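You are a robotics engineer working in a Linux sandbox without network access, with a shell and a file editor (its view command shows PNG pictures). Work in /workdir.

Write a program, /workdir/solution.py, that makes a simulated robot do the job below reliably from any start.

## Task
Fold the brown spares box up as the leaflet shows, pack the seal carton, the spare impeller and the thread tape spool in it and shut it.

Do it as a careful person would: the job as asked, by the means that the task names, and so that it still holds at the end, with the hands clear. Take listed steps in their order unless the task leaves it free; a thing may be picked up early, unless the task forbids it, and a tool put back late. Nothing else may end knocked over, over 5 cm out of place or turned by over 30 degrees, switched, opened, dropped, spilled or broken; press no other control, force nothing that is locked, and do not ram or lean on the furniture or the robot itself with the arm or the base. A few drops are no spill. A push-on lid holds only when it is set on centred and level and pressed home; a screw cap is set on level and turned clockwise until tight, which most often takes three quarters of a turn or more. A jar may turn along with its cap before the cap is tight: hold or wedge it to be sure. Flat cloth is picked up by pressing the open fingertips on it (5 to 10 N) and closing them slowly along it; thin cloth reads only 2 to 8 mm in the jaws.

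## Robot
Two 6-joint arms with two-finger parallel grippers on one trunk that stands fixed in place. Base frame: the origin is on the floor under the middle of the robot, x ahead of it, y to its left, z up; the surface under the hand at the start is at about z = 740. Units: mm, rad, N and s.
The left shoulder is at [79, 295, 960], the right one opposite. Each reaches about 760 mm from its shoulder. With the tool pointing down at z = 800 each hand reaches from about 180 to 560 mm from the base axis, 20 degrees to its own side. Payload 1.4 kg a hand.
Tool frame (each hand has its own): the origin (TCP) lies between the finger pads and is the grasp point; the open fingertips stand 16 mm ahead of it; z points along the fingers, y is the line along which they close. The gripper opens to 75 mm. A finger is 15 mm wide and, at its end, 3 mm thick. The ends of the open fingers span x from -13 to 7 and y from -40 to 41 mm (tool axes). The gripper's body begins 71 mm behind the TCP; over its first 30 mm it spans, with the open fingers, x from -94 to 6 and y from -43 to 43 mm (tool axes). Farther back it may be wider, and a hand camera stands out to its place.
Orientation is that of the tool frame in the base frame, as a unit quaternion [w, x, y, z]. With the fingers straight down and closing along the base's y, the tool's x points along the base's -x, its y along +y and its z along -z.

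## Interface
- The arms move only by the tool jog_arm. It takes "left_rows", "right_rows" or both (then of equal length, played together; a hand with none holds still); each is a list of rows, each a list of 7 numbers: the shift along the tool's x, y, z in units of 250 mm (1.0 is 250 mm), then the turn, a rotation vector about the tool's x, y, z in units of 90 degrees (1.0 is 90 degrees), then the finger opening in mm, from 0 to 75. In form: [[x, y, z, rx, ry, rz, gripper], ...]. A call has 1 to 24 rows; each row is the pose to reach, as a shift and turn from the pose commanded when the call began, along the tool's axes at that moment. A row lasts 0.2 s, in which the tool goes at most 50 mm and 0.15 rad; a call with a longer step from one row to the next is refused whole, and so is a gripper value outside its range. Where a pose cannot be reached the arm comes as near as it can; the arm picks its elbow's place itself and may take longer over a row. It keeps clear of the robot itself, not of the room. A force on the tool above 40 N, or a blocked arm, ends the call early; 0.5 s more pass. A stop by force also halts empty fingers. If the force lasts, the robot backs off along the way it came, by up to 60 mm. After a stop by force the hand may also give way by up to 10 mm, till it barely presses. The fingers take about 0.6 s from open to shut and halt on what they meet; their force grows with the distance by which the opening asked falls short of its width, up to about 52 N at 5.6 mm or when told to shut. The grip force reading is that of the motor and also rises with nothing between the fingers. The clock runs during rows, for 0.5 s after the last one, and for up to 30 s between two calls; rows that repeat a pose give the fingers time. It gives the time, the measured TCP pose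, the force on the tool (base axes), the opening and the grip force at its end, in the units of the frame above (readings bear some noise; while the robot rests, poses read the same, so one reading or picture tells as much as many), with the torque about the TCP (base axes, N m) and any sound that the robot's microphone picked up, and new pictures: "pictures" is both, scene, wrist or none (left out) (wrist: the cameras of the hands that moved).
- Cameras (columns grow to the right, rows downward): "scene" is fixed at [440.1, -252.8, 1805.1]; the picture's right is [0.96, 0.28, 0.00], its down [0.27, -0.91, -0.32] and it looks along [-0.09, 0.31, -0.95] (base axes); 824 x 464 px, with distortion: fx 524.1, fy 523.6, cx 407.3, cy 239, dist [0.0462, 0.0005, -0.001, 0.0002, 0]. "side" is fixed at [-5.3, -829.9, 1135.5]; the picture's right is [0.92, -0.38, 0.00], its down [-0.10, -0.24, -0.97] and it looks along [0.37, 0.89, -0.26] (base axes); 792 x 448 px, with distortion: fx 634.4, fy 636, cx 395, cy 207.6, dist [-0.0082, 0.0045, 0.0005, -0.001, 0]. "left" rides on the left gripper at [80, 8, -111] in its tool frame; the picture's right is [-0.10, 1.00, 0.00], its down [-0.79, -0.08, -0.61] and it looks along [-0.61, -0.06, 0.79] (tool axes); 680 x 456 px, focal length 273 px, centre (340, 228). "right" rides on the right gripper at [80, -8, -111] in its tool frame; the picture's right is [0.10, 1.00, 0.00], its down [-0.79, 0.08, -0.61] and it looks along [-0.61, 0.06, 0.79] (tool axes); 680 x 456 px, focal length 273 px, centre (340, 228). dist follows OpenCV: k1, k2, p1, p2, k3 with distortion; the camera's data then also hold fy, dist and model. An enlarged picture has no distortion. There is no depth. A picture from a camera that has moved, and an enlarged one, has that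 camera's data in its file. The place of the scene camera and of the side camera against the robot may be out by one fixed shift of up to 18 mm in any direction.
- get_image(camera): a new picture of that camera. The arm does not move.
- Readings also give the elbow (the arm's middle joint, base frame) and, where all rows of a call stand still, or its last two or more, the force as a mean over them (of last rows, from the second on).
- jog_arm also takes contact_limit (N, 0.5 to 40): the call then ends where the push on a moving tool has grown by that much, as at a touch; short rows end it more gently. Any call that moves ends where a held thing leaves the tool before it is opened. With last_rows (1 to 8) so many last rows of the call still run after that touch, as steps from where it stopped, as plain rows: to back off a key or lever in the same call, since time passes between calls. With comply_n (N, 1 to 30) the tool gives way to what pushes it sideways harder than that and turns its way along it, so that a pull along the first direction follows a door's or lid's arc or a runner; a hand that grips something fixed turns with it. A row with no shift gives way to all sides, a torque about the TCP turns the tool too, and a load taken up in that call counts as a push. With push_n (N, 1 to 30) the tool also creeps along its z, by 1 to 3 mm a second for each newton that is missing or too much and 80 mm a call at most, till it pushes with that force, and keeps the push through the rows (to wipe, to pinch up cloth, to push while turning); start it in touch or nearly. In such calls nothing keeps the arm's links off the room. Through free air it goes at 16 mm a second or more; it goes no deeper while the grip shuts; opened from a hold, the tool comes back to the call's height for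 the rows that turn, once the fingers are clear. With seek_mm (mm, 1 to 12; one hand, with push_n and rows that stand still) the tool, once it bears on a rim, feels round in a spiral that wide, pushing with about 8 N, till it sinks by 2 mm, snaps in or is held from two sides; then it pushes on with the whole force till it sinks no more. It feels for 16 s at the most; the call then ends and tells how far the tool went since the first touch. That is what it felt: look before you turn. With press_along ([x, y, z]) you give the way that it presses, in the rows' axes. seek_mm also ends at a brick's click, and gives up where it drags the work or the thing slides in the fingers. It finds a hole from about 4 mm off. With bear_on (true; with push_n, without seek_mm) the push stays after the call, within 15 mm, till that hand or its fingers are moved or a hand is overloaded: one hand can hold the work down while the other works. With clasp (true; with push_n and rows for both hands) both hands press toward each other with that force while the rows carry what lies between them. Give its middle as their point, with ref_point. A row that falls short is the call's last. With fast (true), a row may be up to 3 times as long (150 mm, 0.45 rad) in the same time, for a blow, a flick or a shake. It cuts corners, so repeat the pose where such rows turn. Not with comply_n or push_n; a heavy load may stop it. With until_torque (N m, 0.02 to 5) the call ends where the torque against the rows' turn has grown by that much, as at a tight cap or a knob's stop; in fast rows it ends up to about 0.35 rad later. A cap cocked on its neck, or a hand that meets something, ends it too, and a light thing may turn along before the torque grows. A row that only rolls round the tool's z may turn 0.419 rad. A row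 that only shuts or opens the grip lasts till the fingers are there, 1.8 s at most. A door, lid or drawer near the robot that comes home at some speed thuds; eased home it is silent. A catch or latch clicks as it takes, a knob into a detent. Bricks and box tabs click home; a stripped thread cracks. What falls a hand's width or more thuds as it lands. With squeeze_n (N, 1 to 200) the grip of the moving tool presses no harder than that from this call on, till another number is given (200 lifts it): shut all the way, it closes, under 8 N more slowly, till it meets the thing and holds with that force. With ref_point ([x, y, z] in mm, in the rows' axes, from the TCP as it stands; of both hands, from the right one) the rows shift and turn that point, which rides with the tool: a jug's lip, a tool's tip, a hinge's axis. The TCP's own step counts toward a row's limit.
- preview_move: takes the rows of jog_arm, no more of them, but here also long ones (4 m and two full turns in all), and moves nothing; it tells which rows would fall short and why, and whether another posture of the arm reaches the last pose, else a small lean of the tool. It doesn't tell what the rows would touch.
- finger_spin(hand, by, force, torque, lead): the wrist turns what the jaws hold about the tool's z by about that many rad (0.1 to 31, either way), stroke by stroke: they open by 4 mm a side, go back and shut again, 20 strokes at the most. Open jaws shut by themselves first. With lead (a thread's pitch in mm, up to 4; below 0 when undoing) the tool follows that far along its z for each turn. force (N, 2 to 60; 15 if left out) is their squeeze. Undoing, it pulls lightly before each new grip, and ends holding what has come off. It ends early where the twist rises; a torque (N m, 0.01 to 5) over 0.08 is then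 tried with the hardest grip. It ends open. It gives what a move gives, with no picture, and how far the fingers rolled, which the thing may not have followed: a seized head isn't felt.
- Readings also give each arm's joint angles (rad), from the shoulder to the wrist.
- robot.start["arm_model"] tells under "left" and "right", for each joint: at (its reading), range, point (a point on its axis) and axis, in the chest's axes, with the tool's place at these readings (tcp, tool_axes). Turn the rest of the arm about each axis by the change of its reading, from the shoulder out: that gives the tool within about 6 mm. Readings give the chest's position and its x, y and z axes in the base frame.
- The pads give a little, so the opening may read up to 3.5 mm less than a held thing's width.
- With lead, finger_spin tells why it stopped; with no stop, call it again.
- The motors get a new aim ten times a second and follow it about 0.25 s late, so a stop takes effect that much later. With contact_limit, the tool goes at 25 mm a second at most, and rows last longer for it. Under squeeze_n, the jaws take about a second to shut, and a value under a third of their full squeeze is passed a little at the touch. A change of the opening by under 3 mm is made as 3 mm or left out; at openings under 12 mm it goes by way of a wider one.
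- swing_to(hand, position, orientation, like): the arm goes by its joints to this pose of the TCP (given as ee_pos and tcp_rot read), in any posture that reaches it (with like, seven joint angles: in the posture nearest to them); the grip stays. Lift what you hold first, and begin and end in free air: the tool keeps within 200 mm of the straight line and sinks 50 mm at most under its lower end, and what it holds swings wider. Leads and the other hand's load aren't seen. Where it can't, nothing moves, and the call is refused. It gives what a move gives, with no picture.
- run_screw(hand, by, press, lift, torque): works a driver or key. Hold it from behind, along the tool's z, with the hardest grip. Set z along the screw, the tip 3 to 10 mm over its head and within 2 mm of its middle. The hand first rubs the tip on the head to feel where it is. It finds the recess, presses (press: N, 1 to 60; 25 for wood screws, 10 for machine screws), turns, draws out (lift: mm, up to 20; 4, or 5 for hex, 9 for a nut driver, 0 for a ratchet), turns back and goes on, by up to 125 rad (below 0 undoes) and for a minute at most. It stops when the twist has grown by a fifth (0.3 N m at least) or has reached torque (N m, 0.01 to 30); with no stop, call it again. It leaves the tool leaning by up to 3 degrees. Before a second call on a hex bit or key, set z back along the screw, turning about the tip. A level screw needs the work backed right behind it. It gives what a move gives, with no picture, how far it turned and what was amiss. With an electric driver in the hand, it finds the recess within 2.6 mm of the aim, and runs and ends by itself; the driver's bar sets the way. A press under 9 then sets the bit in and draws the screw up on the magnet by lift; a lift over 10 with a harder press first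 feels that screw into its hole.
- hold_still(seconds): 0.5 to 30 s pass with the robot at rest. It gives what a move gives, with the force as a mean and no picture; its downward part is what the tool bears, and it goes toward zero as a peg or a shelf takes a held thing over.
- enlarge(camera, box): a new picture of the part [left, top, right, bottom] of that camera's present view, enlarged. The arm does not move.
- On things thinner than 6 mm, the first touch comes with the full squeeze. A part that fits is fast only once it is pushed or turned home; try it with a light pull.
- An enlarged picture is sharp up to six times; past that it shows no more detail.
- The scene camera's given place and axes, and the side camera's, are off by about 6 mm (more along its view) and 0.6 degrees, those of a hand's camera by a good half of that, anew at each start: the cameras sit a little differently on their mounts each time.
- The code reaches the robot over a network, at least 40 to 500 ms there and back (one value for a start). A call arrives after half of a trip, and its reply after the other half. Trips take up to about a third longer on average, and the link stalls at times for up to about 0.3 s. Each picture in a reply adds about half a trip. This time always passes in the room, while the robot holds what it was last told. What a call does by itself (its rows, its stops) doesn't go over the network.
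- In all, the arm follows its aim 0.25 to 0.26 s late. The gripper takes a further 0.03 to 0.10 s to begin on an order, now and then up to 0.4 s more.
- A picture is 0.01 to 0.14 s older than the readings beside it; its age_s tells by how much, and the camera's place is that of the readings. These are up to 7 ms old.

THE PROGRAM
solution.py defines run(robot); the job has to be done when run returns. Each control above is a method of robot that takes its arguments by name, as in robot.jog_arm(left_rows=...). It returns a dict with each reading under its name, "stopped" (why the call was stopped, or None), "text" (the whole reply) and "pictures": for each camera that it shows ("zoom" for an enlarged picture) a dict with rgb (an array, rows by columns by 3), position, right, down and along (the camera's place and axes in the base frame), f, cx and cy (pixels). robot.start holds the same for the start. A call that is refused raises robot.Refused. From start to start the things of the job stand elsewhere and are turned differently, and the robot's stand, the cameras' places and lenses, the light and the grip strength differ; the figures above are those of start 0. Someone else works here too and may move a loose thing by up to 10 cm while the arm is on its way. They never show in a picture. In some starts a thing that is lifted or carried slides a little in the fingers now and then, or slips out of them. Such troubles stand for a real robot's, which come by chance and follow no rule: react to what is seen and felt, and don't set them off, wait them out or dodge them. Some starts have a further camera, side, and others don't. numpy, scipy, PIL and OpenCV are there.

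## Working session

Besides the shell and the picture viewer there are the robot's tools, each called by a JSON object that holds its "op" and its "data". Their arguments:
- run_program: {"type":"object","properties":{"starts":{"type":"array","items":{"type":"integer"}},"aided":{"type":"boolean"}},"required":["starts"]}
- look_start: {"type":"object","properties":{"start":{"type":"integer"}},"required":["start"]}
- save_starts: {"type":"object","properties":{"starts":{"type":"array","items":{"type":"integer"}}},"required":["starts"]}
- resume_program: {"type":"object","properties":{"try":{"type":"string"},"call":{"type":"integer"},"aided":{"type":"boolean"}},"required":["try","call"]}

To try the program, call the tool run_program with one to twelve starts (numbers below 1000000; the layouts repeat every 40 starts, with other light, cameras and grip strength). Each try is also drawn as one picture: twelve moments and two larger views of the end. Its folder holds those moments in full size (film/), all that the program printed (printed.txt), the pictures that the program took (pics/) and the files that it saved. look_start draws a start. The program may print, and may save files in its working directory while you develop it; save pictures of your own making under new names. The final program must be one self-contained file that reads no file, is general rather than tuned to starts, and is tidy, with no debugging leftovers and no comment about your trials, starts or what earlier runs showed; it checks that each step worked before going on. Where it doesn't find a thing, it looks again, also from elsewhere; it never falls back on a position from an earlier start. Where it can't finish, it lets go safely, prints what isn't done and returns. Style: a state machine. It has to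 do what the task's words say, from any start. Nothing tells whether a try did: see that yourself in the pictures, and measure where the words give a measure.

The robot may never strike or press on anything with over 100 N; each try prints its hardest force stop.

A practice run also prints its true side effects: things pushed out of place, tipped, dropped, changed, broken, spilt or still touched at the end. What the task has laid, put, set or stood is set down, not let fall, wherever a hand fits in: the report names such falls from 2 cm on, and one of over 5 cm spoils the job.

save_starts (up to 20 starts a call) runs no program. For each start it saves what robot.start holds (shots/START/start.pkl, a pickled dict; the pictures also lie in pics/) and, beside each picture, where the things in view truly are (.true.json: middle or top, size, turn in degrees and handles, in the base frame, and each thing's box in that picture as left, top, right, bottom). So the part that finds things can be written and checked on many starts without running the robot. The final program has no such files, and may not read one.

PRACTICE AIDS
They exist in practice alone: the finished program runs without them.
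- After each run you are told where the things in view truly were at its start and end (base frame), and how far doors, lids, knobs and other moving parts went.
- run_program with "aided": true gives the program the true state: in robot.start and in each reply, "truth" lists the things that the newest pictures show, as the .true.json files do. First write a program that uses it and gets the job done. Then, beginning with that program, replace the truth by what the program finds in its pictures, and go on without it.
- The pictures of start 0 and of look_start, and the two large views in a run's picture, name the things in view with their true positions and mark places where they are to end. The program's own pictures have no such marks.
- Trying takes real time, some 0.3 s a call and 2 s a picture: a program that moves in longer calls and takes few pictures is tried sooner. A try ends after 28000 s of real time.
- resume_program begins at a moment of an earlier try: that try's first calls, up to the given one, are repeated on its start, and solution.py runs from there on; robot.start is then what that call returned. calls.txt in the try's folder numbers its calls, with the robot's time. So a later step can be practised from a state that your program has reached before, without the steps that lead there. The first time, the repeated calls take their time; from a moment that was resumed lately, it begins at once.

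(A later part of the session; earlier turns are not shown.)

```bash
cd /workdir; cat core.py
```

```text
import re

import cv2
import numpy as np
from scipy.ndimage import map_coordinates
from scipy.spatial import cKDTree
from scipy.spatial.transform import Rotation

HANDS = ('left', 'right')
BENCH = 740.0
X, Y, Z = np.eye(3)
rad, deg = np.radians, np.degrees


class Trouble(Exception):
    """A step did not go as planned."""


# ---------------------------------------------------------------- geometry

def unit(v):
    return np.asarray(v, float) / np.linalg.norm(v)


def turn(axis, angle):
    """Rotation about a unit axis by an angle in radians."""
    x, y, z = axis
    c, s = np.cos(angle), np.sin(angle)
    k = 1 - c
    return np.array([[c + x * x * k, x * y * k - z * s, x * z * k + y * s],
                     [y * x * k + z * s, c + y * y * k, y * z * k - x * s],
                     [z * x * k - y * s, z * y * k + x * s, c + z * z * k]])


def exp_rot(v):
    angle = np.linalg.norm(v)
    return turn(v / angle, angle) if angle > 1e-12 else np.eye(3)


def log_rot(R):
    return cv2.Rodrigues(R)[0].ravel() if np.trace(R) < 2.999 else np.array(
        [R[2, 1] - R[1, 2], R[0, 2] - R[2, 0], R[1, 0] - R[0, 1]]) / 2


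def from_quat(q):
    return Rotation.from_quat([*q[1:], q[0]]).as_matrix()


def upright(camera_side, lean=0.0):
    """Fingers down, the hand camera toward camera_side, the hand leaning that way by lean degrees."""
    x = unit(camera_side)
    return turn(np.cross(Z, x), rad(lean)) @ np.array([x, np.cross(x, Z), -Z]).T


def fill(outline, step):
    """Points that cover a polygon and its edges."""
    P = np.array(outline, 'f4')
    grid = np.mgrid[P[:, 0].min():P[:, 0].max():step, P[:, 1].min():P[:, 1].max():step].reshape(2, -1).T
    inside = [p for p in grid if cv2.pointPolygonTest(P, (float(p[0]), float(p[1])), False) > 0]
    rim = [a + (b - a) * t for a, b in zip(P, np.roll(P, -1, 0))
           for t in np.linspace(0, 1, int(np.linalg.norm(b - a) / step) + 2)[1:]]
    return np.array(inside + rim, float)


def shell(low, high, step=10):
    """Points on the faces of a cuboid."""
    axes = [np.linspace(a, b, int((b - a) / step) + 2) for a, b in zip(low, high)]
    grid = np.stack(np.meshgrid(*axes), -1).reshape(-1, 3)
    return grid[((grid == low) | (grid == high)).any(1)]


# ---------------------------------------------------------------- the box
# Box frame: u to the right, v toward the lid, w up from the bench under the middle of the base.

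def both_halves(half):
    return half + [(-u, v) for u, v in half[::-1]]


def flipped(outline, su, sv=1):
    return [(su * u, sv * v) for u, v in outline]


SIDE = [(86.5, -63), (141.2, -63), (141.2, 63), (86.5, 63)]
EAR = [(89.5, 63), (139, 63), (139, 103), (129, 122.5), (89.5, 122.5)]
WING = [(82, 127.5), (92, 129.8), (99.2, 134.8), (110.3, 146.7), (128, 178.3), (128, 218.4), (82, 236.4)]
PANELS = {  # name: parent, a point of the crease, direction away from the crease, outline when flat
    'base': (None, None, None, both_halves([(86.5, -66.5), (86.5, 66.5)])),
    'R': ('base', (86.5, 0), (1, 0), SIDE),
    'L': ('base', (-86.5, 0), (-1, 0), flipped(SIDE, -1)),
    'RB': ('R', (115, 63), (0, 1), EAR),
    'RF': ('R', (115, -63), (0, -1), flipped(EAR, 1, -1)),
    'LB': ('L', (-115, 63), (0, 1), flipped(EAR, -1)),
    'LF': ('L', (-115, -63), (0, -1), flipped(EAR, -1, -1)),
    'F': ('base', (0, -66.5), (0, -1), both_halves([(86.5, -66.5), (86.5, -121.5)])),
    'T': ('F', (0, -121.5), (0, -1), both_halves([(84, -121.5), (82, -128.4)])),
    'I': ('T', (0, -128.4), (0, -1),
          both_halves([(82.5, -128.4), (80, -181), (66, -181), (66, -184), (29, -184), (29, -181)])),
    'B': ('base', (0, 66.5), (0, 1), both_halves([(86, 66.5), (86, 121.6)])),
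    'lid': ('B', (0, 121.6), (0, 1), both_halves([(82, 121.6), (82, 244.5)])),
    'flap': ('lid', (0, 244.5), (0, 1), both_halves([(75.8, 244.5), (64.3, 290.6)])),
    'RW': ('lid', (82, 198), (1, 0), WING),
    'LW': ('lid', (-82, 198), (-1, 0), flipped(WING, -1)),
}
NAMES = list(PANELS)
CARD = 3.0


def panel_poses(angles):
    """Rotation and shift of every panel in the box frame for crease angles in degrees."""
    poses = {'base': (np.eye(3), np.zeros(3))}
    for name in NAMES[1:]:
        parent, point, out, _ = PANELS[name]
        R = turn((out[1], -out[0], 0), rad(angles.get(name, 0)))
        point = np.array([*point, CARD / 2])
        R0, t0 = poses[parent]
        poses[name] = R0 @ R, R0 @ (point - R @ point) + t0
    return poses


def rim_samples(outline, step=5):
    """Points along an outline with their outward normals."""
    P = np.array(outline, float)
    Q = np.roll(P, -1, 0)
    sense = np.sign(np.sum(P[:, 0] * Q[:, 1] - P[:, 1] * Q[:, 0]))
    rows = []
    for a, b in zip(P, Q):
        length = np.linalg.norm(b - a)
        d = (b - a) / length
        if length > 6:
            rows += [[*(a + d * t), sense * d[1], -sense * d[0]]
                     for t in np.linspace(3, length - 3, int(length / step) + 1)]
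    return rows


def panel_map():
    """Which panel covers each millimetre of the flat blank."""
    labels = np.zeros((600, 600), 'u1')
    for i, name in enumerate(NAMES):
        cv2.fillPoly(labels, [np.round((np.array(PANELS[name][3]) + 300) * 8).astype('i4')], i + 1, shift=3)
    return labels


RIM = np.array([[i, *row] for i, name in enumerate(NAMES) for row in rim_samples(PANELS[name][3])])
FACES = {name: np.insert(fill(PANELS[name][3], 5), 2, CARD / 2, axis=1) for name in NAMES}
LABELS = panel_map()


def first_hit(poses, eye, rays):
    """Index of the first panel that each ray meets, or -1; all in the box frame."""
    depth, which = np.full(len(rays), np.inf), np.full(len(rays), -1)
    for i, (R, t) in enumerate(poses.values()):
        e, d = R.T @ (eye - t), rays @ R
        s = ((CARD if e[2] > CARD / 2 else 0) - e[2]) / (d[:, 2] + 1e-12)
        cell = np.clip(e[:2] + s[:, None] * d[:, :2] + 300.5, 0, 599).astype(int)
        hit = (LABELS[cell[:, 1], cell[:, 0]] == i + 1) & (s > 0) & (s < depth)
        depth[hit], which[hit] = s[hit], i
    return which


# ---------------------------------------------------------------- the arms

TIP = 16.0                                                    # the fingertips ahead of the TCP
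STIFFNESS = np.array([80, 80, 80, 10, 10, 10.])               # N m / rad
FRICTION = np.array([4.3, 10.4, 7.9, 7.4, 7, 6.7]) * 1e-3     # rad that a moving joint trails
BACKLASH = np.array([2.5, 0.8, 0, 0, 0, 0]) * 1e-3            # rad that a link trails its motor
FLEX = np.array([1.2, 1.8, 0.8, 4, 4, 4]) * 1e-3              # rad / N m between motor and link
JOINTS = [0, 1, 3, 4, 5, 6]

FINGER = fill([(6, 16), (-5, 16), (-47, -27), (-67, -39), (-95, -47), (-95, -54), (6, -54)], 6)
FINGER_THICKNESS = np.interp(-FINGER[:, 1], [-16, 10, 53], [2, 7, 23])
HAND_BODY = np.vstack([
    shell([-95, -42, -85], [8, 42, -54], 14), shell([75, -22, -133], [103, 22, -103], 14),
    shell([-20, -8, -128], [75, 8, -114], 16),
    [(-43 + 30 * np.cos(a), 30 * np.sin(a), z) for a in np.arange(0, 6.2, .52) for z in range(-150, -84, 16)]])
BALL = np.array([[np.sqrt(1 - z * z) * np.cos(2.4 * i), np.sqrt(1 - z * z) * np.sin(2.4 * i), z]
                 for i, z in enumerate(np.linspace(-.96, .96, 24))])


def hand_points(gap):
    """The hand's surface in the tool frame."""
    fingers = [np.c_[FINGER[:, 0], side * (gap / 2 + k * FINGER_THICKNESS), FINGER[:, 1]]
               for side in (-1, 1) for k in (0, 1)]
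    return np.vstack(fingers + [HAND_BODY])


class Chain:
    """Kinematics of one arm."""

    def __init__(self, start, hand):
        model, chest = start['arm_model'][hand], np.array(start['chest position'])
        self.q0 = np.array(model['at'])[JOINTS]
        self.low, self.high = np.array(model['range'])[JOINTS].T
        self.points = np.array(model['point'])[JOINTS] + chest
        self.axes = [unit(a) for a in np.array(model['axis'])[JOINTS]]
        self.p0 = np.array(model['tcp']) + chest
        self.R0 = Rotation.from_matrix(np.array(model['tool_axes']).T).as_matrix()

    def links(self, q):
        """The TCP's place and orientation, and the joints' places and axes."""
        R, t, points, axes = np.eye(3), np.zeros(3), [], []
        for point, axis, angle in zip(self.points, self.axes, q - self.q0):
            points.append(R @ point + t)
            axes.append(R @ axis)
            R = R @ turn(axis, angle)
            t = points[-1] - R @ point
        return R @ self.p0 + t, R @ self.R0, np.array(points), np.array(axes)

    def tip(self, q):
        p, R = self.links(q)[:2]
        return p + TIP * R[:, 2], R

    def solve(self, tip, R, q, margin=0.09):
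        """Joint angles near q that put the fingertips there, or None."""
        target, weight = tip - TIP * R[:, 2], np.array([1, 1, 1, 200, 200, 200.])
        for _ in range(40):
            p, Rq, points, axes = self.links(q)
            error = np.r_[target - p, log_rot(R @ Rq.T)] * weight
            if np.linalg.norm(error) < 0.05:
                return q
            J = np.vstack([np.cross(axes, p - points).T, axes.T]) * weight[:, None]
            step = np.linalg.solve(J.T @ J + 25 * np.eye(6), J.T @ error)
            q, before = np.clip(q + step * min(1, 0.4 / np.abs(step).max()), self.low + margin, self.high - margin), q
            if np.abs(q - before).max() < 1e-5:
                break
        return None

    def torques(self, q, force, at):
        """Joint torques of gravity, and those that make the point `at` push with `force`."""
        p, R, points, axes = self.links(q)
        centres = np.vstack([(points[1:5] + points[2:6]) / 2, p + R @ [-30, 0, -100]])
        weights = 9.81 * np.array([1.4, 1.0, .45, .4, .9])
        gravity = [0] + [-np.cross(axes[j], weights[j - 1:] @ (centres[j - 1:] - points[j]))[2] for j in range(1, 6)]
        return np.array(gravity) / 1000, np.cross(axes, at - points) @ force / 1000

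    def surface(self, q, gap, whole=False):
        """Points on the hand, the wrist and the forearm (whole: the upper arm too)."""
        p, R, points, _ = self.links(q)
        out = [hand_points(gap) @ R.T + p]
        for j, radius in ((5, 34), (4, 36), (3, 30), (2, 38))[:4 if whole else 3]:
            a, b = points[j], points[j - 1]
            out += [a + (b - a) * t + radius * BALL for t in np.linspace(0, 1, int(np.linalg.norm(b - a) / 30) + 2)]
        return np.vstack(out)


class Arm:
    """What one arm was last told and what it reads."""

    def __init__(self, start, hand):
        self.hand, self.chain = hand, Chain(start, hand)
        self.sense = np.zeros(6)        # the way in which each joint last moved
        self.read(start)
        self.rest()

    def read(self, reply):
        self.q = np.array(reply[self.hand + '_joint angles'])[JOINTS]
        self.pose = np.array(reply[self.hand + '_ee_pos']), from_quat(reply[self.hand + '_tcp_rot'])
        self.gap = reply[self.hand + '_finger_gap']
        self.squeeze = reply[self.hand + '_gripper_force']
        self.felt = np.array(reply[self.hand + '_wrist_force'])
        self.moment = np.array(reply[self.hand + '_moment'])

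    def rest(self):
        """The command is the pose that was read, as at the start and after a stop."""
        self.command, self.grip = self.pose, self.gap
        self.aim, self.force = None, np.zeros(3)

    def bend(self, q, force, at):
        """What the links turn beyond their motors, and what the motors give way to the force."""
        gravity, load = self.chain.torques(q, force, at)
        return FLEX * (gravity - [0, 8, -5, -1, 0, 0] - load) - BACKLASH * self.sense, load / STIFFNESS


# ---------------------------------------------------------------- pictures

class View:
    """One picture with its camera's data."""

    def __init__(self, picture, camera):
        self.camera, self.rgb = camera, picture['rgb']
        axes = np.array([picture['right'], picture['down'], picture['along']], float)
        self.axes, self.place = Rotation.from_matrix(axes).as_matrix(), np.array(picture['position'], float)
        self.focal = np.array([picture['f'], picture.get('fy', picture['f'])])
        self.centre = np.array([picture['cx'], picture['cy']]) - 0.5
        self.lens = picture.get('dist')
        smooth = cv2.GaussianBlur(self.rgb.astype('f4'), (0, 0), 0.8)
        self.brown = smooth[..., 0] - smooth[..., 2]
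        self.light = np.log(smooth.sum(2) + 20)
        self.hidden = np.zeros(self.rgb.shape[:2], 'u1')

    def pixels(self, points, place, axes):
        d = (points - place) @ axes.T
        ab = d[..., :2] / np.maximum(d[..., 2:], 1)
        if self.lens is not None:
            k, r2, a, b = self.lens, (ab ** 2).sum(-1, keepdims=True), ab[..., :1], ab[..., 1:]
            ab = ab * (1 + k[0] * r2 + k[1] * r2 * r2) + np.concatenate(
                [2 * k[2] * a * b + k[3] * (r2 + 2 * a * a), k[2] * (r2 + 2 * b * b) + 2 * k[3] * a * b], -1)
        return ab * self.focal + self.centre

    def hide(self, points, place, axes, radius):
        """Marks what balls about these points cover."""
        depth = (points - place) @ axes[2]
        near = depth > 20
        for (u, v), d in zip(self.pixels(points[near], place, axes).clip(-9e3, 9e3), depth[near]):
            cv2.circle(self.hidden, (int(u), int(v)), int(self.focal[0] * radius / d) + 2, 1, -1)

    def hide_hull(self, points, place, axes):
        hull = cv2.convexHull(self.pixels(points, place, axes).clip(-3e3, 3e3).astype('i4'))
        cv2.fillConvexPoly(self.hidden, hull, 1)
        cv2.polylines(self.hidden, [hull], True, 1, 12)

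    def seek(self, pixels, normals, reach):
        """How far along each normal the card ends, and how sharply."""
        steps = np.arange(-reach - 2, reach + 3)
        where = (pixels[:, None] + steps[None, :, None] * normals[:, None]).transpose(2, 0, 1)[::-1]
        brown = map_coordinates(self.brown, where, order=1, mode='nearest')
        fall = brown[:, :-2] - brown[:, 2:]
        fall[map_coordinates(self.hidden, where, order=0, mode='nearest')[:, 1:-1] > 0] = 0
        steps = steps[1:-1]
        best = (fall * np.exp(-.35 * (steps / reach) ** 2))[:, 1:-1].argmax(1) + 1
        a, b, c = (fall[np.arange(len(fall)), best + k] for k in (-1, 0, 1))
        return steps[best] + np.clip(.5 * (a - c) / np.minimum(a - 2 * b + c, -1e-6), -.5, .5), b

    def finger_apex(self, near):
        """The end of the dark finger that is expected at this pixel, or None."""
        x, y = int(near[0]) - 25, int(near[1]) - 20
        patch = cv2.GaussianBlur(self.rgb[y:y + 60, x:x + 50].astype('f4'), (0, 0), .6)
        patch = cv2.resize(patch, None, fx=4, fy=4, interpolation=cv2.INTER_CUBIC).max(2)
        dark, bright = np.percentile(patch[-40:], 15), np.percentile(patch[:60], 30)
        mask = cv2.morphologyEx((patch < (dark + bright) / 2).astype('u1'), cv2.MORPH_OPEN, np.ones((7, 7)))
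        count, labels, stats, _ = cv2.connectedComponentsWithStats(mask)
        if count < 2 or bright < 1.5 * dark:
            return None
< truncated lines 333-368 >
..., angle=2):
        self.P[self.BOX, self.BOX] += np.diag([shift, shift, rad(angle)]) ** 2

    def offsets(self, hand, x=None):
        x = self.x if x is None else x
        return x[self.OFFSET[hand]] + x[self.PLAY[hand]]

    def box(self, x=None):
        bx, by, yaw = (self.x if x is None else x)[self.BOX]
        return turn(Z, yaw), np.array([bx, by, BENCH])

    def angles(self, x=None):
        x = self.x if x is None else x
        return {name: x[i] for name, i in self.CREASE.items()}

    def spread(self, name):
        return np.sqrt(self.P[self.CREASE[name], self.CREASE[name]])

    def camera(self, view, x=None):
        """The true place and axes of a view's camera."""
        x = self.x if x is None else x
        mount = x[self.MOUNT[view.camera]]
        if view.camera == 'scene':
            return view.place + mount[:3], view.axes @ exp_rot(mount[3:]).T
        p, R = view.chain.links(view.q + self.offsets(view.camera, x))[:2]
        return p + R @ (view.mount + mount[:3]), view.mount_axes @ (R @ exp_rot(mount[3:])).T

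    def jacobian(self, measure, x, entries):
        base, J = measure(x), None
        for i in entries:
            moved = x.copy()
            step = 1e-3 * np.sqrt(self.P[i, i]) + 1e-7
            moved[i] += step
            J = np.zeros((len(base), len(x))) if J is None else J
            J[:, i] = (measure(moved) - base) / step
        return base, J

    def posterior(self, J, weights):
        return np.linalg.solve(np.eye(len(self.x)) + self.P @ (J.T * weights) @ J, self.P)

    def update(self, measure, seen, noise, entries, gate=4):
        """Takes in a measurement unless it is too unlikely."""
        base, J = self.jacobian(measure, self.x, entries)
        error = seen - base
        if error @ np.linalg.solve(J @ self.P @ J.T + noise ** 2 * np.eye(len(error)), error) > gate ** 2:
            return False
        self.P = self.posterior(J, noise ** -2)
        self.x = self.x + self.P @ J.T @ error / noise ** 2
        return True

    def see_fingers(self, view):
        """The open fingertips show how the camera sits on the hand."""
        index = self.MOUNT[view.camera]

        def measure(x):
            return view.pixels(self.APEXES, view.mount + x[index][:3], view.mount_axes @ exp_rot(x[index][3:]).T).ravel()

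        seen = [view.finger_apex(near) for near in measure(self.x).reshape(2, 2)]
        return all(s is not None for s in seen) and self.update(
            measure, np.ravel(seen), 0.8, range(index.start, index.stop))

    def rim_pixels(self, view, x, panel, points):
        Rb, tb = self.box(x)
        poses = list(panel_poses(self.angles(x)).values())
        R, t = np.array([p[0] for p in poses])[panel], np.array([p[1] for p in poses])[panel]
        return view.pixels((np.einsum('nij,nj->ni', R, points) + t) @ Rb.T + tb, *self.camera(view, x))

    def silhouette(self, view, x):
        """Rim points at which the card should stand against something else, with their picture normals."""
        (Rb, tb), (place, axes), poses = self.box(x), self.camera(view, x), panel_poses(self.angles(x))
        eye, panel = Rb.T @ (place - tb), RIM[:, 0].astype(int)
        R, t = (np.array([p[k] for p in poses.values()])[panel] for k in (0, 1))
        points = np.c_[RIM[:, 1:3], np.where(((eye - t) * R[:, :, 2]).sum(1) > CARD / 2, CARD, 0)]
        rays = np.einsum('nij,nj->ni', R, points) + t - eye
        out = np.einsum('nij,nj->ni', R[:, :, :2], RIM[:, 3:])
        across = np.cross(rays, np.cross(out, R[:, :, 2]))
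        across /= np.linalg.norm(across, axis=1, keepdims=True) + 1e-9
        slant = (across * out).sum(1)
        depth = rays @ Rb.T @ axes[2]
        across *= (np.sign(slant) * np.maximum(depth / view.focal[0], .6))[:, None]
        pixels, beside = (view.pixels((eye + r) @ Rb.T + tb, place, axes) for r in (rays, rays + across))
        along = view.pixels((eye + rays + np.cross(out, R[:, :, 2])) @ Rb.T + tb, place, axes) - pixels
        normals = along[:, ::-1] * [1, -1] / (np.linalg.norm(along, axis=1, keepdims=True) + 1e-9)
        normals *= np.sign((normals * (beside - pixels)).sum(1))[:, None]
        keep = (depth > 30) & (np.abs(slant) > .15) & (pixels > 6).all(1) & (pixels < np.array(view.hidden.shape[::-1]) - 7).all(1)
        keep[keep] = view.hidden[tuple(pixels[keep].astype(int).T[::-1])] == 0
        for k, wanted in ((-3, panel), (2.5, -1), (5, -1)):
            keep[keep] = first_hit(poses, eye, (rays + k * across)[keep]) == np.broadcast_to(wanted, keep.shape)[keep]
        return panel[keep], points[keep], pixels[keep], normals[keep]

    def see_box(self, view):
        """Fits the card's outline to a picture; gives the share of the outline that was found."""
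        parts = [self.MOUNT[view.camera], self.BOX]
        if view.camera in HANDS:
            parts += [self.OFFSET[view.camera], self.PLAY[view.camera]]
        entries = [i for s in parts for i in range(s.start, s.stop)] + list(self.CREASE.values())
        x, widest = self.x, None
        for reach in (40, 25, 14, 8, 5, 3, 3):
            panel, points, pixels, normals = self.silhouette(view, x)
            if len(panel) < 15:
                return 0
            J = self.jacobian(lambda y: (self.rim_pixels(view, y, panel, points) * normals).sum(1), x, entries)[1]
            widest = widest or max(8, 4 * np.sqrt(np.percentile((J @ self.P * J).sum(1), 90)))
            reach = int(min(reach, widest))
            shift, sharp = view.seek(pixels, normals, reach)
            found = sharp > max(5, .3 * np.percentile(sharp, 70))
            noise, seen, guess = max(reach / 4, .6), shift + J @ (x - self.x), x - self.x
            for width in (4, 2, 1, 1, 1):
                weights = found / (1 + ((seen - J @ guess) / (noise * width)) ** 2) ** 2 / (6 * noise ** 2)
                P = self.posterior(J, weights)
                guess = P @ J.T @ (weights * seen)
            x = self.x + guess
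        good = found & (np.abs(seen - J @ guess) < 1.5)
        view.fit = panel, pixels, good
        if good.sum() >= 25 and good.mean() > .5:
            self.x, self.P = x, (P + P.T) / 2
            return good.mean()
        return 0


# ---------------------------------------------------------------- moving and looking

class Rig:
    """Both arms, moved in true coordinates, and the cameras."""

    def __init__(self, robot):
        self.robot, self.belief = robot, Belief()
        self.arms = {hand: Arm(robot.start, hand) for hand in HANDS}
        self.reply = robot.start
        self.obstacles = {}

    def take(self, reply):
        self.reply = reply
        for arm in self.arms.values():
            arm.read(reply)

    def joints(self, hand):
        """The true joint angles."""
        arm = self.arms[hand]
        return arm.q + self.belief.offsets(hand) + arm.bend(arm.q, arm.force, arm.pose[0])[0]

    def tip(self, hand):
        return self.arms[hand].chain.tip(self.joints(hand))

    def aim(self, hand):
        """The true joint angles that the arm was last sent to."""
        arm = self.arms[hand]
        return self.joints(hand) if arm.aim is None else arm.aim + self.belief.offsets(hand)

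    def view(self, picture, camera):
        view = View(picture, camera)
        if camera in HANDS:
            arm = self.arms[camera]
            view.chain, view.q = arm.chain, self.joints(camera) - self.belief.offsets(camera)
            view.mount, view.mount_axes = arm.pose[1].T @ (view.place - arm.pose[0]), view.axes @ arm.pose[1]
            eye = view.mount + self.belief.x[Belief.MOUNT[camera]][:3], view.mount_axes
            finger = np.array([(6, 0, 16), (6, 3, 16), (-5, 0, 16), (-47, 0, -27), (-95, 0, -47), (10, 30, -35),
                               (14, 42, -58), (14, 0, -58), (-95, 40, -54), (10, 42, -85)]) + arm.gap / 2 * Y
            for points in (finger, finger * [1, -1, 1], shell([-95, -60, -100], [14, 60, -54], 200)):
                view.hide_hull(points, *eye)
        for hand, arm in self.arms.items():
            if hand != camera:
                view.hide(arm.chain.surface(self.joints(hand), arm.gap, True), *self.belief.camera(view), 14)
        return view

    def look(self, hand):
        """Updates the belief from a hand's camera."""
        view = self.view(self.robot.get_image(camera=hand)['pictures'][hand], hand)
        if self.arms[hand].gap > 74:
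            self.belief.see_fingers(view)
        self.belief.renew(Belief.PLAY[hand], 0, [.002, .003, .003, .004, .004, .004])
        self.last_view = view
        return self.belief.see_box(view)

    def row(self, hand, q, grip, force, at):
        """The command that brings the links to q while the point `at` pushes with `force`."""
        arm = self.arms[hand]
        aim = q - self.belief.offsets(hand)
        if arm.aim is not None:
            arm.sense = np.clip(arm.sense + (aim - arm.aim) / .003, -1, 1)
        arm.aim, arm.force, arm.grip = aim, force, grip
        beyond, give = arm.bend(q, force, at)
        return (*arm.chain.links(aim - beyond + give + FRICTION * arm.sense)[:2], grip)

    def line(self, hand, tip=None, R=None, grip=None, force=None, step=20, rows=1, finger=0):
        """Rows along a straight line; what is left out stays. `finger` is the y of the point that pushes."""
        arm, q = self.arms[hand], self.aim(hand)
        (tip0, R0), grip0, force0 = arm.chain.tip(q), arm.grip, arm.force
        shift = np.zeros(3) if tip is None else tip - tip0
        spin = np.zeros(3) if R is None else log_rot(R @ R0.T)
        more = np.zeros(3) if force is None else force - force0
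        wider = 0 if grip is None else grip - grip0
        count = int(np.ceil(max(rows, np.linalg.norm(shift) / step, np.linalg.norm(spin) / .09, np.linalg.norm(more) / 4)))
        out = []
        for s in np.arange(1, count + 1) / count:
            t, Rs = tip0 + s * shift, exp_rot(s * spin) @ R0
            q = arm.chain.solve(t, Rs, q, margin=0.03)
            if q is None:
                raise Trouble(f'the {hand} hand cannot reach {t.round()}')
            out.append(self.row(hand, q, grip0 + s * wider, force0 + s * more, t + finger * Rs[:, 1]))
        return out

    def play(self, rows, **options):
        """Sends rows to one or both arms."""
        count = max(map(len, rows.values()))
        rows = {hand: r + [r[-1]] * (count - len(r)) for hand, r in rows.items()}
        first = 0
        while first < count:
            call, last = dict(options), min(first + 24, count)
            for hand, part in rows.items():
                p0, R0 = self.arms[hand].command
                call[hand + '_rows'] = [[*map(float, R0.T @ (p - p0) / 250), *map(float, log_rot(R0.T @ R) / rad(90)),
                                         float(np.clip(grip, 0, 75))] for p, R, grip in part[first:last]]
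                self.arms[hand].command = part[last - 1][:2]
            self.take(self.robot.jog_arm(**call))
            stop = self.reply['stopped'] or ('out of reach' if 'out of reach' in self.reply['text'] else '')
            if 'left the tool' in stop:     # card that shifts between the fingers ends a call, too
                row = re.search(r'row (\d+)', stop)
                last = min(first + (int(row.group(1)) if row else last - first), count - 1)
                for hand in rows:
                    self.arms[hand].command = self.arms[hand].pose
            elif stop:
                for hand in rows:
                    self.arms[hand].rest()
                raise Trouble(f'a move was stopped: {stop}')
            first = last

    def move(self, hand, *legs, **options):
        """Plays straight legs, each a dict of line()'s arguments."""
        self.play({hand: [row for leg in legs for row in self.line(hand, **leg)]}, **options)

    def surroundings(self, hand, box=True):
        """A tree of all that a hand has to keep clear of."""
        other = HANDS[hand == 'left']
        points = [self.arms[other].chain.surface(self.aim(other), self.arms[other].gap, True), *self.obstacles.values()]
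        if box:
            Rb, tb = self.belief.box()
            points += [(FACES[name] @ R.T + t) @ Rb.T + tb for name, (R, t) in panel_poses(self.belief.angles()).items()]
        return cKDTree(np.vstack(points))

    def clearance(self, hand, q, gap, tree, bench=True):
        points = self.arms[hand].chain.surface(q, gap)
        shelf = np.hypot(np.maximum(points[:, 0] - 150, 0), np.maximum(np.abs(points[:, 2] - 842) - 23, 0)).min()
        return min(tree.query(points, distance_upper_bound=40)[0].min(), shelf, points[:, 2].min() - BENCH if bench else 40, 40)

    def posture(self, hand, tip, R, margin=0.09):
        chain = self.arms[hand].chain
        heading = np.arctan2(*(tip - chain.points[0])[1::-1])
        for roll in (0, 1.4, -1.4):
            q = chain.solve(tip, R, np.array([-heading, .6, 1.5, .9, 1.57, roll]), margin)
            if q is not None:
                return q
        return None

    def travel(self, hand, tip, R, grip):
        """Takes a hand through free air to a pose."""
        arm, start, goal = self.arms[hand], self.aim(hand), self.posture(hand, tip, R, 0.04)
        if goal is None:
            raise Trouble(f'the {hand} hand cannot reach {tip.round()}')
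        tree, gap = self.surroundings(hand), max(grip, arm.grip)
        ends = [(arm.chain.tip(q)[0], self.clearance(hand, q, gap, tree)) for q in (start, goal)]

        def steps(a, b, size):
            return np.linspace(a, b, int(np.abs(b - a).max() / size) + 2)[1:]

        def free(a, b):
            for q in steps(a, b, .05):
                here = arm.chain.tip(q)[0]
                wanted = min([25] + [room - 2 + .2 * np.linalg.norm(here - end) for end, room in ends])
                if self.clearance(hand, q, gap, tree) < wanted:
                    return False
            return True

        def raised(q, by):
            t, Rq = arm.chain.tip(q)
            for way in (Z, unit(Z - Rq[:, 2]), -Rq[:, 2]):
                up = arm.chain.solve(t + by * way, Rq, q, 0.03)
                if up is not None:
                    return up
            return q - by / 400 * np.array([0, 1, 0, 0, 0, 0])

        routes = [[]] + [[raised(start, a), raised(goal, b)] for a, b in ((40, 40), (90, 40), (40, 90), (100, 100), (170, 170))]
        random = np.random.default_rng(0)
        routes += [[r[0], raised((r[0] + r[1]) / 2, 60) + random.normal(0, .25, 6), r[1]] for r in routes[1:] * 8]
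        for via in routes:
            route = [start] + [np.clip(q, arm.chain.low + .03, arm.chain.high - .03) for q in via] + [goal]
            if all(free(a, b) for a, b in zip(route, route[1:])):
                path = [q for a, b in zip(route, route[1:]) for q in steps(a, b, .055)]
                return self.play({hand: [self.row(hand, q, grip, np.zeros(3), tip) for q in path + [goal]]}, squeeze_n=200)
        raise Trouble(f'the {hand} hand finds no free way to {tip.round()}')
```

```bash
cd /workdir; cat dev.py fold.py solution.py dry.py mont.py
```

```text
from core import *
import pickle
np.set_printoptions(precision=1,suppress=True,linewidth=200)
SH={'left side':'L','right side':'R','front wall':'F','wall top':'T','inner wall':'I','back wall':'B','lid':'lid','lid flap':'flap','left front ear':'LF','right front ear':'RF','left back ear':'LB','right back ear':'RB','left lid wing':'LW','right lid wing':'RW'}
def things(r):
    t=r['truth']; t=t['things'] if isinstance(t,dict) else t
    return {x['name']:x for x in t}
class Dev:
    """truth helpers"""
    def __init__(s,rig): s.rig=rig; s.ang={}; s.said={}; s.n=0; s.th={}; s.cams={}; s.upd()
    def upd(s):
        for cam in('scene','side'):
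            try: r=s.rig.robot.get_image(camera=cam)
            except Exception: continue
            s.cams[cam]=r['pictures'][cam]; d=things(r); s.th.update(d)
            for n,x in d.items():
                if 'now' in x and n[17:] in SH: s.ang[SH[n[17:]]]=round(x['now'],1)
    def loc(s,p): Rb,tb=s.rig.belief.box(); return Rb.T@(p-tb)
    def say(s,t,h=None,pic=None):
        s.upd(); ch={k:v for k,v in s.ang.items() if abs(v-s.said.get(k,0))>.9}; s.said.update(ch); b=s.th['brown spares box']; Rb=s.rig.belief.box()[0]
        a=s.rig.arms.get(h); snd=[l for l in s.rig.reply['text'].split('\n') if 'sound' in l or 'heard' in l]
        print(t,ch,[int(x) for x in b['centre'][:2]],b['yaw'],*(['tilt',b['tilt'],b['centre'][2]] if b['tilt'] else []),*([f"{s.loc(s.rig.tip(h)[0])} F{Rb.T@a.felt} g{a.gap}/{a.squeeze}"] if h else []),*snd)
        if pic: s.pic(*pic)
    def pic(s,at=(0,0,30),half=130,cam='side'):
        Rb,tb=s.rig.belief.box(); P=s.cams[cam]; d=Rb@np.array(at,float)+tb-P['position']; z=d@P['along']; u=P['cx']+P['f']*(d@P['right'])/z; v=P['cy']+P['f']*(d@P['down'])/z
        w=half*P['f']/z; H,W=P['rgb'].shape[:2]; hh=w*H/W; u=np.clip(u,w,W-w); v=np.clip(v,hh,H-hh)
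        r=s.rig.robot.enlarge(camera=cam,box=[int(u-w),int(v-hh),int(u+w),int(v+hh)]); cv2.imwrite(f'e{s.n:02d}_{cam}.png',r['pictures']['zoom']['rgb'][...,::-1]); s.n+=1
    def fit(s,v=None):
        v=v or s.rig.last_view; im=np.clip(v.rgb[...,::-1]*(110/v.rgb.mean())**.7,0,255).astype('u1'); im[v.hidden>0]//=2
        if hasattr(v,'fit'):
            for u,g in zip(*v.fit[1:]): cv2.circle(im,tuple(u.round().astype(int).tolist()),1,(0,255,255) if g else (0,0,255),-1)
        cv2.imwrite(f'e{s.n:02d}_fit.png',im); s.n+=1
    def seed(s):
        b=s.th['brown spares box']; B=s.rig.belief; B.renew(B.BOX,[*b['centre'][:2],rad(b['yaw'])],[2,2,.01]); B.expect(.5,**s.ang)
        for n in('seal carton','spare impeller','thread tape spool'):
            if n in s.th: s.rig.obstacles[n]=shell([-28,-28,-12],[28,28,12])+s.th[n]['centre']
    def save(s,name):
        r=s.rig; print('SAVE',name,'call',r.robot.n); rob=r.robot; r.robot=None; lv=r.__dict__.pop('last_view',None); rp=r.reply; r.reply={k:v for k,v in rp.items() if k!='pictures'}
        pickle.dump((r,rob.n,s.ang,s.th,s.said),open(f'/workdir/state/{name}.pkl','wb')); r.robot=rob; r.last_view=lv
class Count:
    def __init__(s,robot,n=0): s.robot=robot; s.n=n; s.start=robot.start; s.Refused=robot.Refused
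    def __getattr__(s,k):
        f=getattr(s.robot,k)
        def g(**kw): s.n+=1; return f(**kw)
        return g
def begin(robot,name=None):
    if name is None:
        r=Rig(Count(robot)); d=Dev(r); d.seed(); return r,d
    r,n,ang,th,said=pickle.load(open(f'/workdir/state/{name}.pkl','rb')); r.robot=Count(robot,n); d=Dev(r); d.ang={**ang,**d.ang}; d.th={**th,**d.th}; d.said=said; return r,d
from dev import *
WIDTH={'L':54.7,'R':54.7,'I':52.6,'flap':46.1,'LW':46,'RW':46}
class Crease:
    def __init__(s,rig,name,hand,side,lean,along=0):
        s.rig,s.name,s.hand,s.lean,s.W=rig,name,hand,lean,WIDTH[name]
        _,p,o,_=PANELS[name]; s.out=np.array([*o,0.]); s.ax=np.cross(s.out,Z); s.P=np.array([*p,0.])+along*s.ax
        s.R0=upright(side*s.ax,lean); s.outer=np.sign(s.R0[:,1]@s.out); s.sync()
    def sync(s): s.Rb,s.tb=s.rig.belief.box()
    def R(s,a): return s.Rb@turn(s.ax,rad(a))@s.R0
    def at(s,x,w): return s.tb+s.Rb@(s.P+x*s.out+(w+6*np.sin(rad(s.lean)))*Z)
    def pose(s,x,w,a,y=0,**k):
        """the point y outward of the middle between the tips lies at (x,w)"""
        R=s.R(a); return dict(tip=s.at(x,w)-y*s.outer*R[:,1],R=R,**k)
    def polar(s,r,th,a,y=0,**k): return s.pose(r*np.cos(rad(th)),1.5+r*np.sin(rad(th)),a,y,**k)
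    def now(s):
        t,R=s.rig.tip(s.hand); d=s.Rb.T@(t-s.tb)-s.P; y=s.Rb.T@R[:,1]*s.outer
        return np.array([d@s.out,d[2]-6*np.sin(rad(s.lean)),deg(np.arctan2(y[2],y@s.out))])
    def moment(s):
        a=s.rig.arms[s.hand]; return -(a.moment-np.cross(TIP*a.pose[1][:,2]/1000,a.felt))@s.Rb@s.ax
def choose(rig,name,keys,hands=HANDS,alongs=(0,),leans=(0,12,25),verbose=False):
    best=(-1,None)
    for h in hands:
        tree=rig.surroundings(h,False); ch=rig.arms[h].chain
        for side in(1,-1):
            for lean in leans:
              for al in alongs:
                c=Crease(rig,name,h,side,lean,al); sc=1e9; q=None
                for k,g in keys(c):
                    q=rig.posture(h,k['tip'],k['R']) if q is None else ch.solve(k['tip'],k['R'],q)
                    if q is None: sc=-1; break
                    sc=min(sc,100*np.minimum(q-ch.low,ch.high-q).min(),rig.clearance(h,q,g,tree,False))
                if verbose and sc>0: print(name,h,side,lean,al,round(sc))
                sc-=lean*.3
                if sc>best[0]: best=(sc,c)
    return best[1]
def keys(c): return [(c.pose(20,0,-3),75),(c.pose(-5,3,45,-27),55),(c.pose(c.W-5,0,-28,20),40),(c.polar(22,118,30),0)]
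def pinch(c,d,top=42,N=8,D=16,h=0,log=(20,30,38),a=-4):
    r=c.rig; H=c.hand; arm=r.arms[H]; W=c.W
    r.travel(H,**c.pose(W+5-37.5,30,a),grip=75); r.look(H); c.sync(); x=W+5-37.5
    r.move(H,c.pose(x,8,a),c.pose(x,-1.5,a,step=3)); n0=c.now()
    r.move(H,c.pose(x,1,a,force=-D*Z)); ms=[]
    for i in range(16):
        m=c.moment(); ms.append(round(m,2))
        if m>-.3 and i: break
        a+=.5 if m<=-.3 else -2; r.move(H,c.pose(x,1,a,rows=2))
    if m>.1: a-=.5; r.move(H,c.pose(x,1,a,rows=2))
    print('touch',n0,'level',a,c.now(),*ms,round(c.moment(),2))
    r.move(H,dict(grip=W+14,rows=2)); r.move(H,dict(grip=W+9,rows=2))
    r.move(H,dict(grip=W-8,rows=3),squeeze_n=N); g=arm.gap; xi=x-g/2; d.say('closed',H)
    for t in (*log,top):
        a0=c.now()[2]; n=int((t-a0)/4)+1
        r.move(H,*[c.pose(xi,3,a0+(t-a0)*i/n,-g/2,force=-min(D,8/np.sin(rad(max(t,1))))*Z,finger=-c.outer*g/2) for i in range(1,n+1)]); d.say(f' {t} {c.now()}',H)
        if arm.gap<W-7: break
    arm.grip=arm.gap; r.move(H,dict(grip=75,force=0*Z,rows=3),c.pose(xi,25,t-10,-37),c.pose(xi+10,45,5,-37),squeeze_n=200); r.belief.expect(**{c.name:8}); r.belief.box_nudged(); r.look(H); c.sync()
    d.say('free'); print('   seen',round(r.belief.angles()[c.name],1),round(r.belief.spread(c.name),1))
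def scoop(c,d,a=-25):
    r=c.rig; H=c.hand; arm=r.arms[H]; W=c.W; th=r.belief.angles()[c.name]; al=rad(90+a); g=32
    ex,ew=W*np.cos(rad(th)),W*np.sin(rad(th))            # the edge's lower corner
    s=min((ew-3.5)/np.sin(al),28); tx,tw=ex-s*np.cos(al),ew-s*np.sin(al)
    r.travel(H,**c.pose(tx+22,ew+20,a,g/2),grip=g); r.look(H); c.sync()
    r.move(H,c.pose(tx+10,tw+3,a,g/2,step=8),c.pose(tx+6,tw,a,g/2,step=4),c.pose(tx-1,tw,a,g/2,step=3)); d.say(f'under s={s:.0f} {c.now()}',H)
    r.move(H,dict(grip=0,rows=5),squeeze_n=10); d.say(f' shut {c.now()}',H)
    r.move(H,c.polar(W-s-1,90+a,a,step=4),dict(rows=2),squeeze_n=200); d.say(f' up {c.now()}',H)
    return W-s
def swing(c,d,rr,a0,a1,press=3):
    r=c.rig; H=c.hand
    r.move(H,*[c.polar(rr,90+a,a,force=-press*Z) for a in np.linspace(a0,a1,int(abs(a1-a0)/4)+2)[1:]]); d.say(f'swung {c.now()}',H)
import sys; sys.path.insert(0,'/workdir')
from fold import *
def run(robot):
    r,d=begin(robot); H='left'; B=r.belief
    for h in HANDS: r.look(h)
    r.travel('right',np.array([330,-330,950.]),upright(-X),75); r.look('right')
    for at,cam,g,N,dy,sh in(((0,0),Y,75,8,15,(0,0)),((0,0),-X,75,14,15,(0,0)),((0,94),Y,75,8,-15,(0,0)),((114,60),-X,75,8,15,(0,0)),((0,0),Y,75,8,0,(30,0)),((0,0),Y,75,8,0,(0,-40))):
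        Rb,tb=B.box(); p=tb+Rb@[*at,0]
        try: r.travel(H,p+40*Z,Rb@upright(cam),g)
        except Trouble as e: print(e); continue
        r.look(H); Rb,tb=B.box(); p=tb+Rb@[*at,0]; R=Rb@upright(cam)
        r.move(H,dict(tip=p+10*Z,R=R),dict(tip=p+1*Z,step=3),dict(tip=p+3*Z,force=-N*Z)); d.say('press',H); t0,R0=r.tip(H)
        r.move(H,dict(tip=p+3*Z+[*sh,0],R=turn(Z,rad(dy))@R,rows=8)); t1,R1=r.tip(H); d.say(f'drag {dy} {sh}: hand {t1-t0} {deg(log_rot(R1@R0.T))} M{r.arms[H].moment*10}',H)
        r.move(H,dict(tip=t1,force=0*Z),dict(tip=t1+40*Z)); B.x[B.BOX]=*(t1+turn(Z,rad(dy*.6))@(tb-t0))[:2],B.x[44]+rad(dy*.6); B.box_nudged(10,6); d.say(f'fit {r.look(H):.2f} {B.x[42:44]} {deg(B.x[44]):.1f}')
import sys,pickle,json,runpy,os,io,contextlib
from dev import *
class Fake:
    Refused=RuntimeError
    def __init__(s,n):
        s.start=pickle.load(open(f'/workdir/shots/{n}/start.pkl','rb')); s.start['truth']=json.load(open(f'/workdir/shots/{n}/pics/000_scene.true.json'))['things']; s.start['stopped']=None
        s.k={h:Chain(s.start,h) for h in HANDS}; s.q={h:s.k[h].q0.copy() for h in s.k}; s.cmd={h:s.k[h].links(s.q[h])[:2] for h in s.k}; s.g={h:75 for h in s.k}; s.n=0
    def rep(s):
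        r=dict(s.start); r['pictures']=dict(r['pictures'],zoom=r['pictures']['scene']); s.n+=1
        for h in s.k:
            p,R=s.k[h].links(s.q[h])[:2]; r[h+'_ee_pos']=p; r[h+'_tcp_rot']=np.roll(Rotation.from_matrix(R).as_quat(),1); r[h+'_joint angles']=np.insert(s.q[h],2,0); r[h+'_finger_gap']=s.g[h]
        return r
    def jog_arm(s,**k):
        for h in s.k:
            p0,R0=s.cmd[h]; prev=np.zeros(7)
            for r in k.get(h+'_rows',[]):
                r=np.array(r)
                assert np.linalg.norm(r[:3]-prev[:3])*250<50 and np.linalg.norm(log_rot(exp_rot(r[3:6]*np.pi/2)@exp_rot(prev[3:6]*np.pi/2).T))<.15, ('step',h,r-prev)
                prev=r; s.cmd[h]=p,R=(p0+R0@r[:3]*250,R0@exp_rot(r[3:6]*np.pi/2)); q=s.k[h].solve(p+16*R[:,2],R,s.q[h],0); assert q is not None,('reach',h,p,s.q[h]); s.q[h]=q; s.g[h]=r[6]
        return s.rep()
    def __getattr__(s,n): return lambda **k: s.rep()
if __name__=='__main__':
    os.makedirs('/tmp/dry',exist_ok=True); os.chdir('/tmp/dry'); Rig.look=lambda s,h,**k: 1; Dev.fit=Dev.say=Dev.save=lambda *a,**k:None
    f=io.StringIO(); F=Fake(int(sys.argv[1]))
    try:
        with contextlib.redirect_stdout(f): runpy.run_path('/workdir/solution.py')['run'](F)
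    finally: print('calls',F.n,[l[:120] for l in f.getvalue().split('\n') if len(sys.argv)>2 or 'TROUBLE' in l or l.startswith('no')])
import sys,glob,cv2,numpy as np
d=sorted(glob.glob('runs/*'))[-1] if sys.argv[1]=='-' else glob.glob('runs/'+sys.argv[1]+'*')[0]
cols=int(sys.argv[2]); W=1560//cols; ims=[]
for pat in sys.argv[3:]:
    for f in sorted(glob.glob(d+'/'+pat+'.png')):
        i=cv2.imread(f); i=cv2.resize(i,(W,int(W*.57)),interpolation=cv2.INTER_AREA)
        i=np.clip(i*(110/max(60,i.mean()))**.7,0,255).astype('u1')
        cv2.putText(i,f.split('/')[-1][:-4],(3,14),0,.5,(0,255,255)); ims.append(i)
while len(ims)%cols: ims.append(0*ims[0])
cv2.imwrite('m.png',np.vstack([np.hstack(ims[i:i+cols]) for i in range(0,len(ims),cols)]))
```

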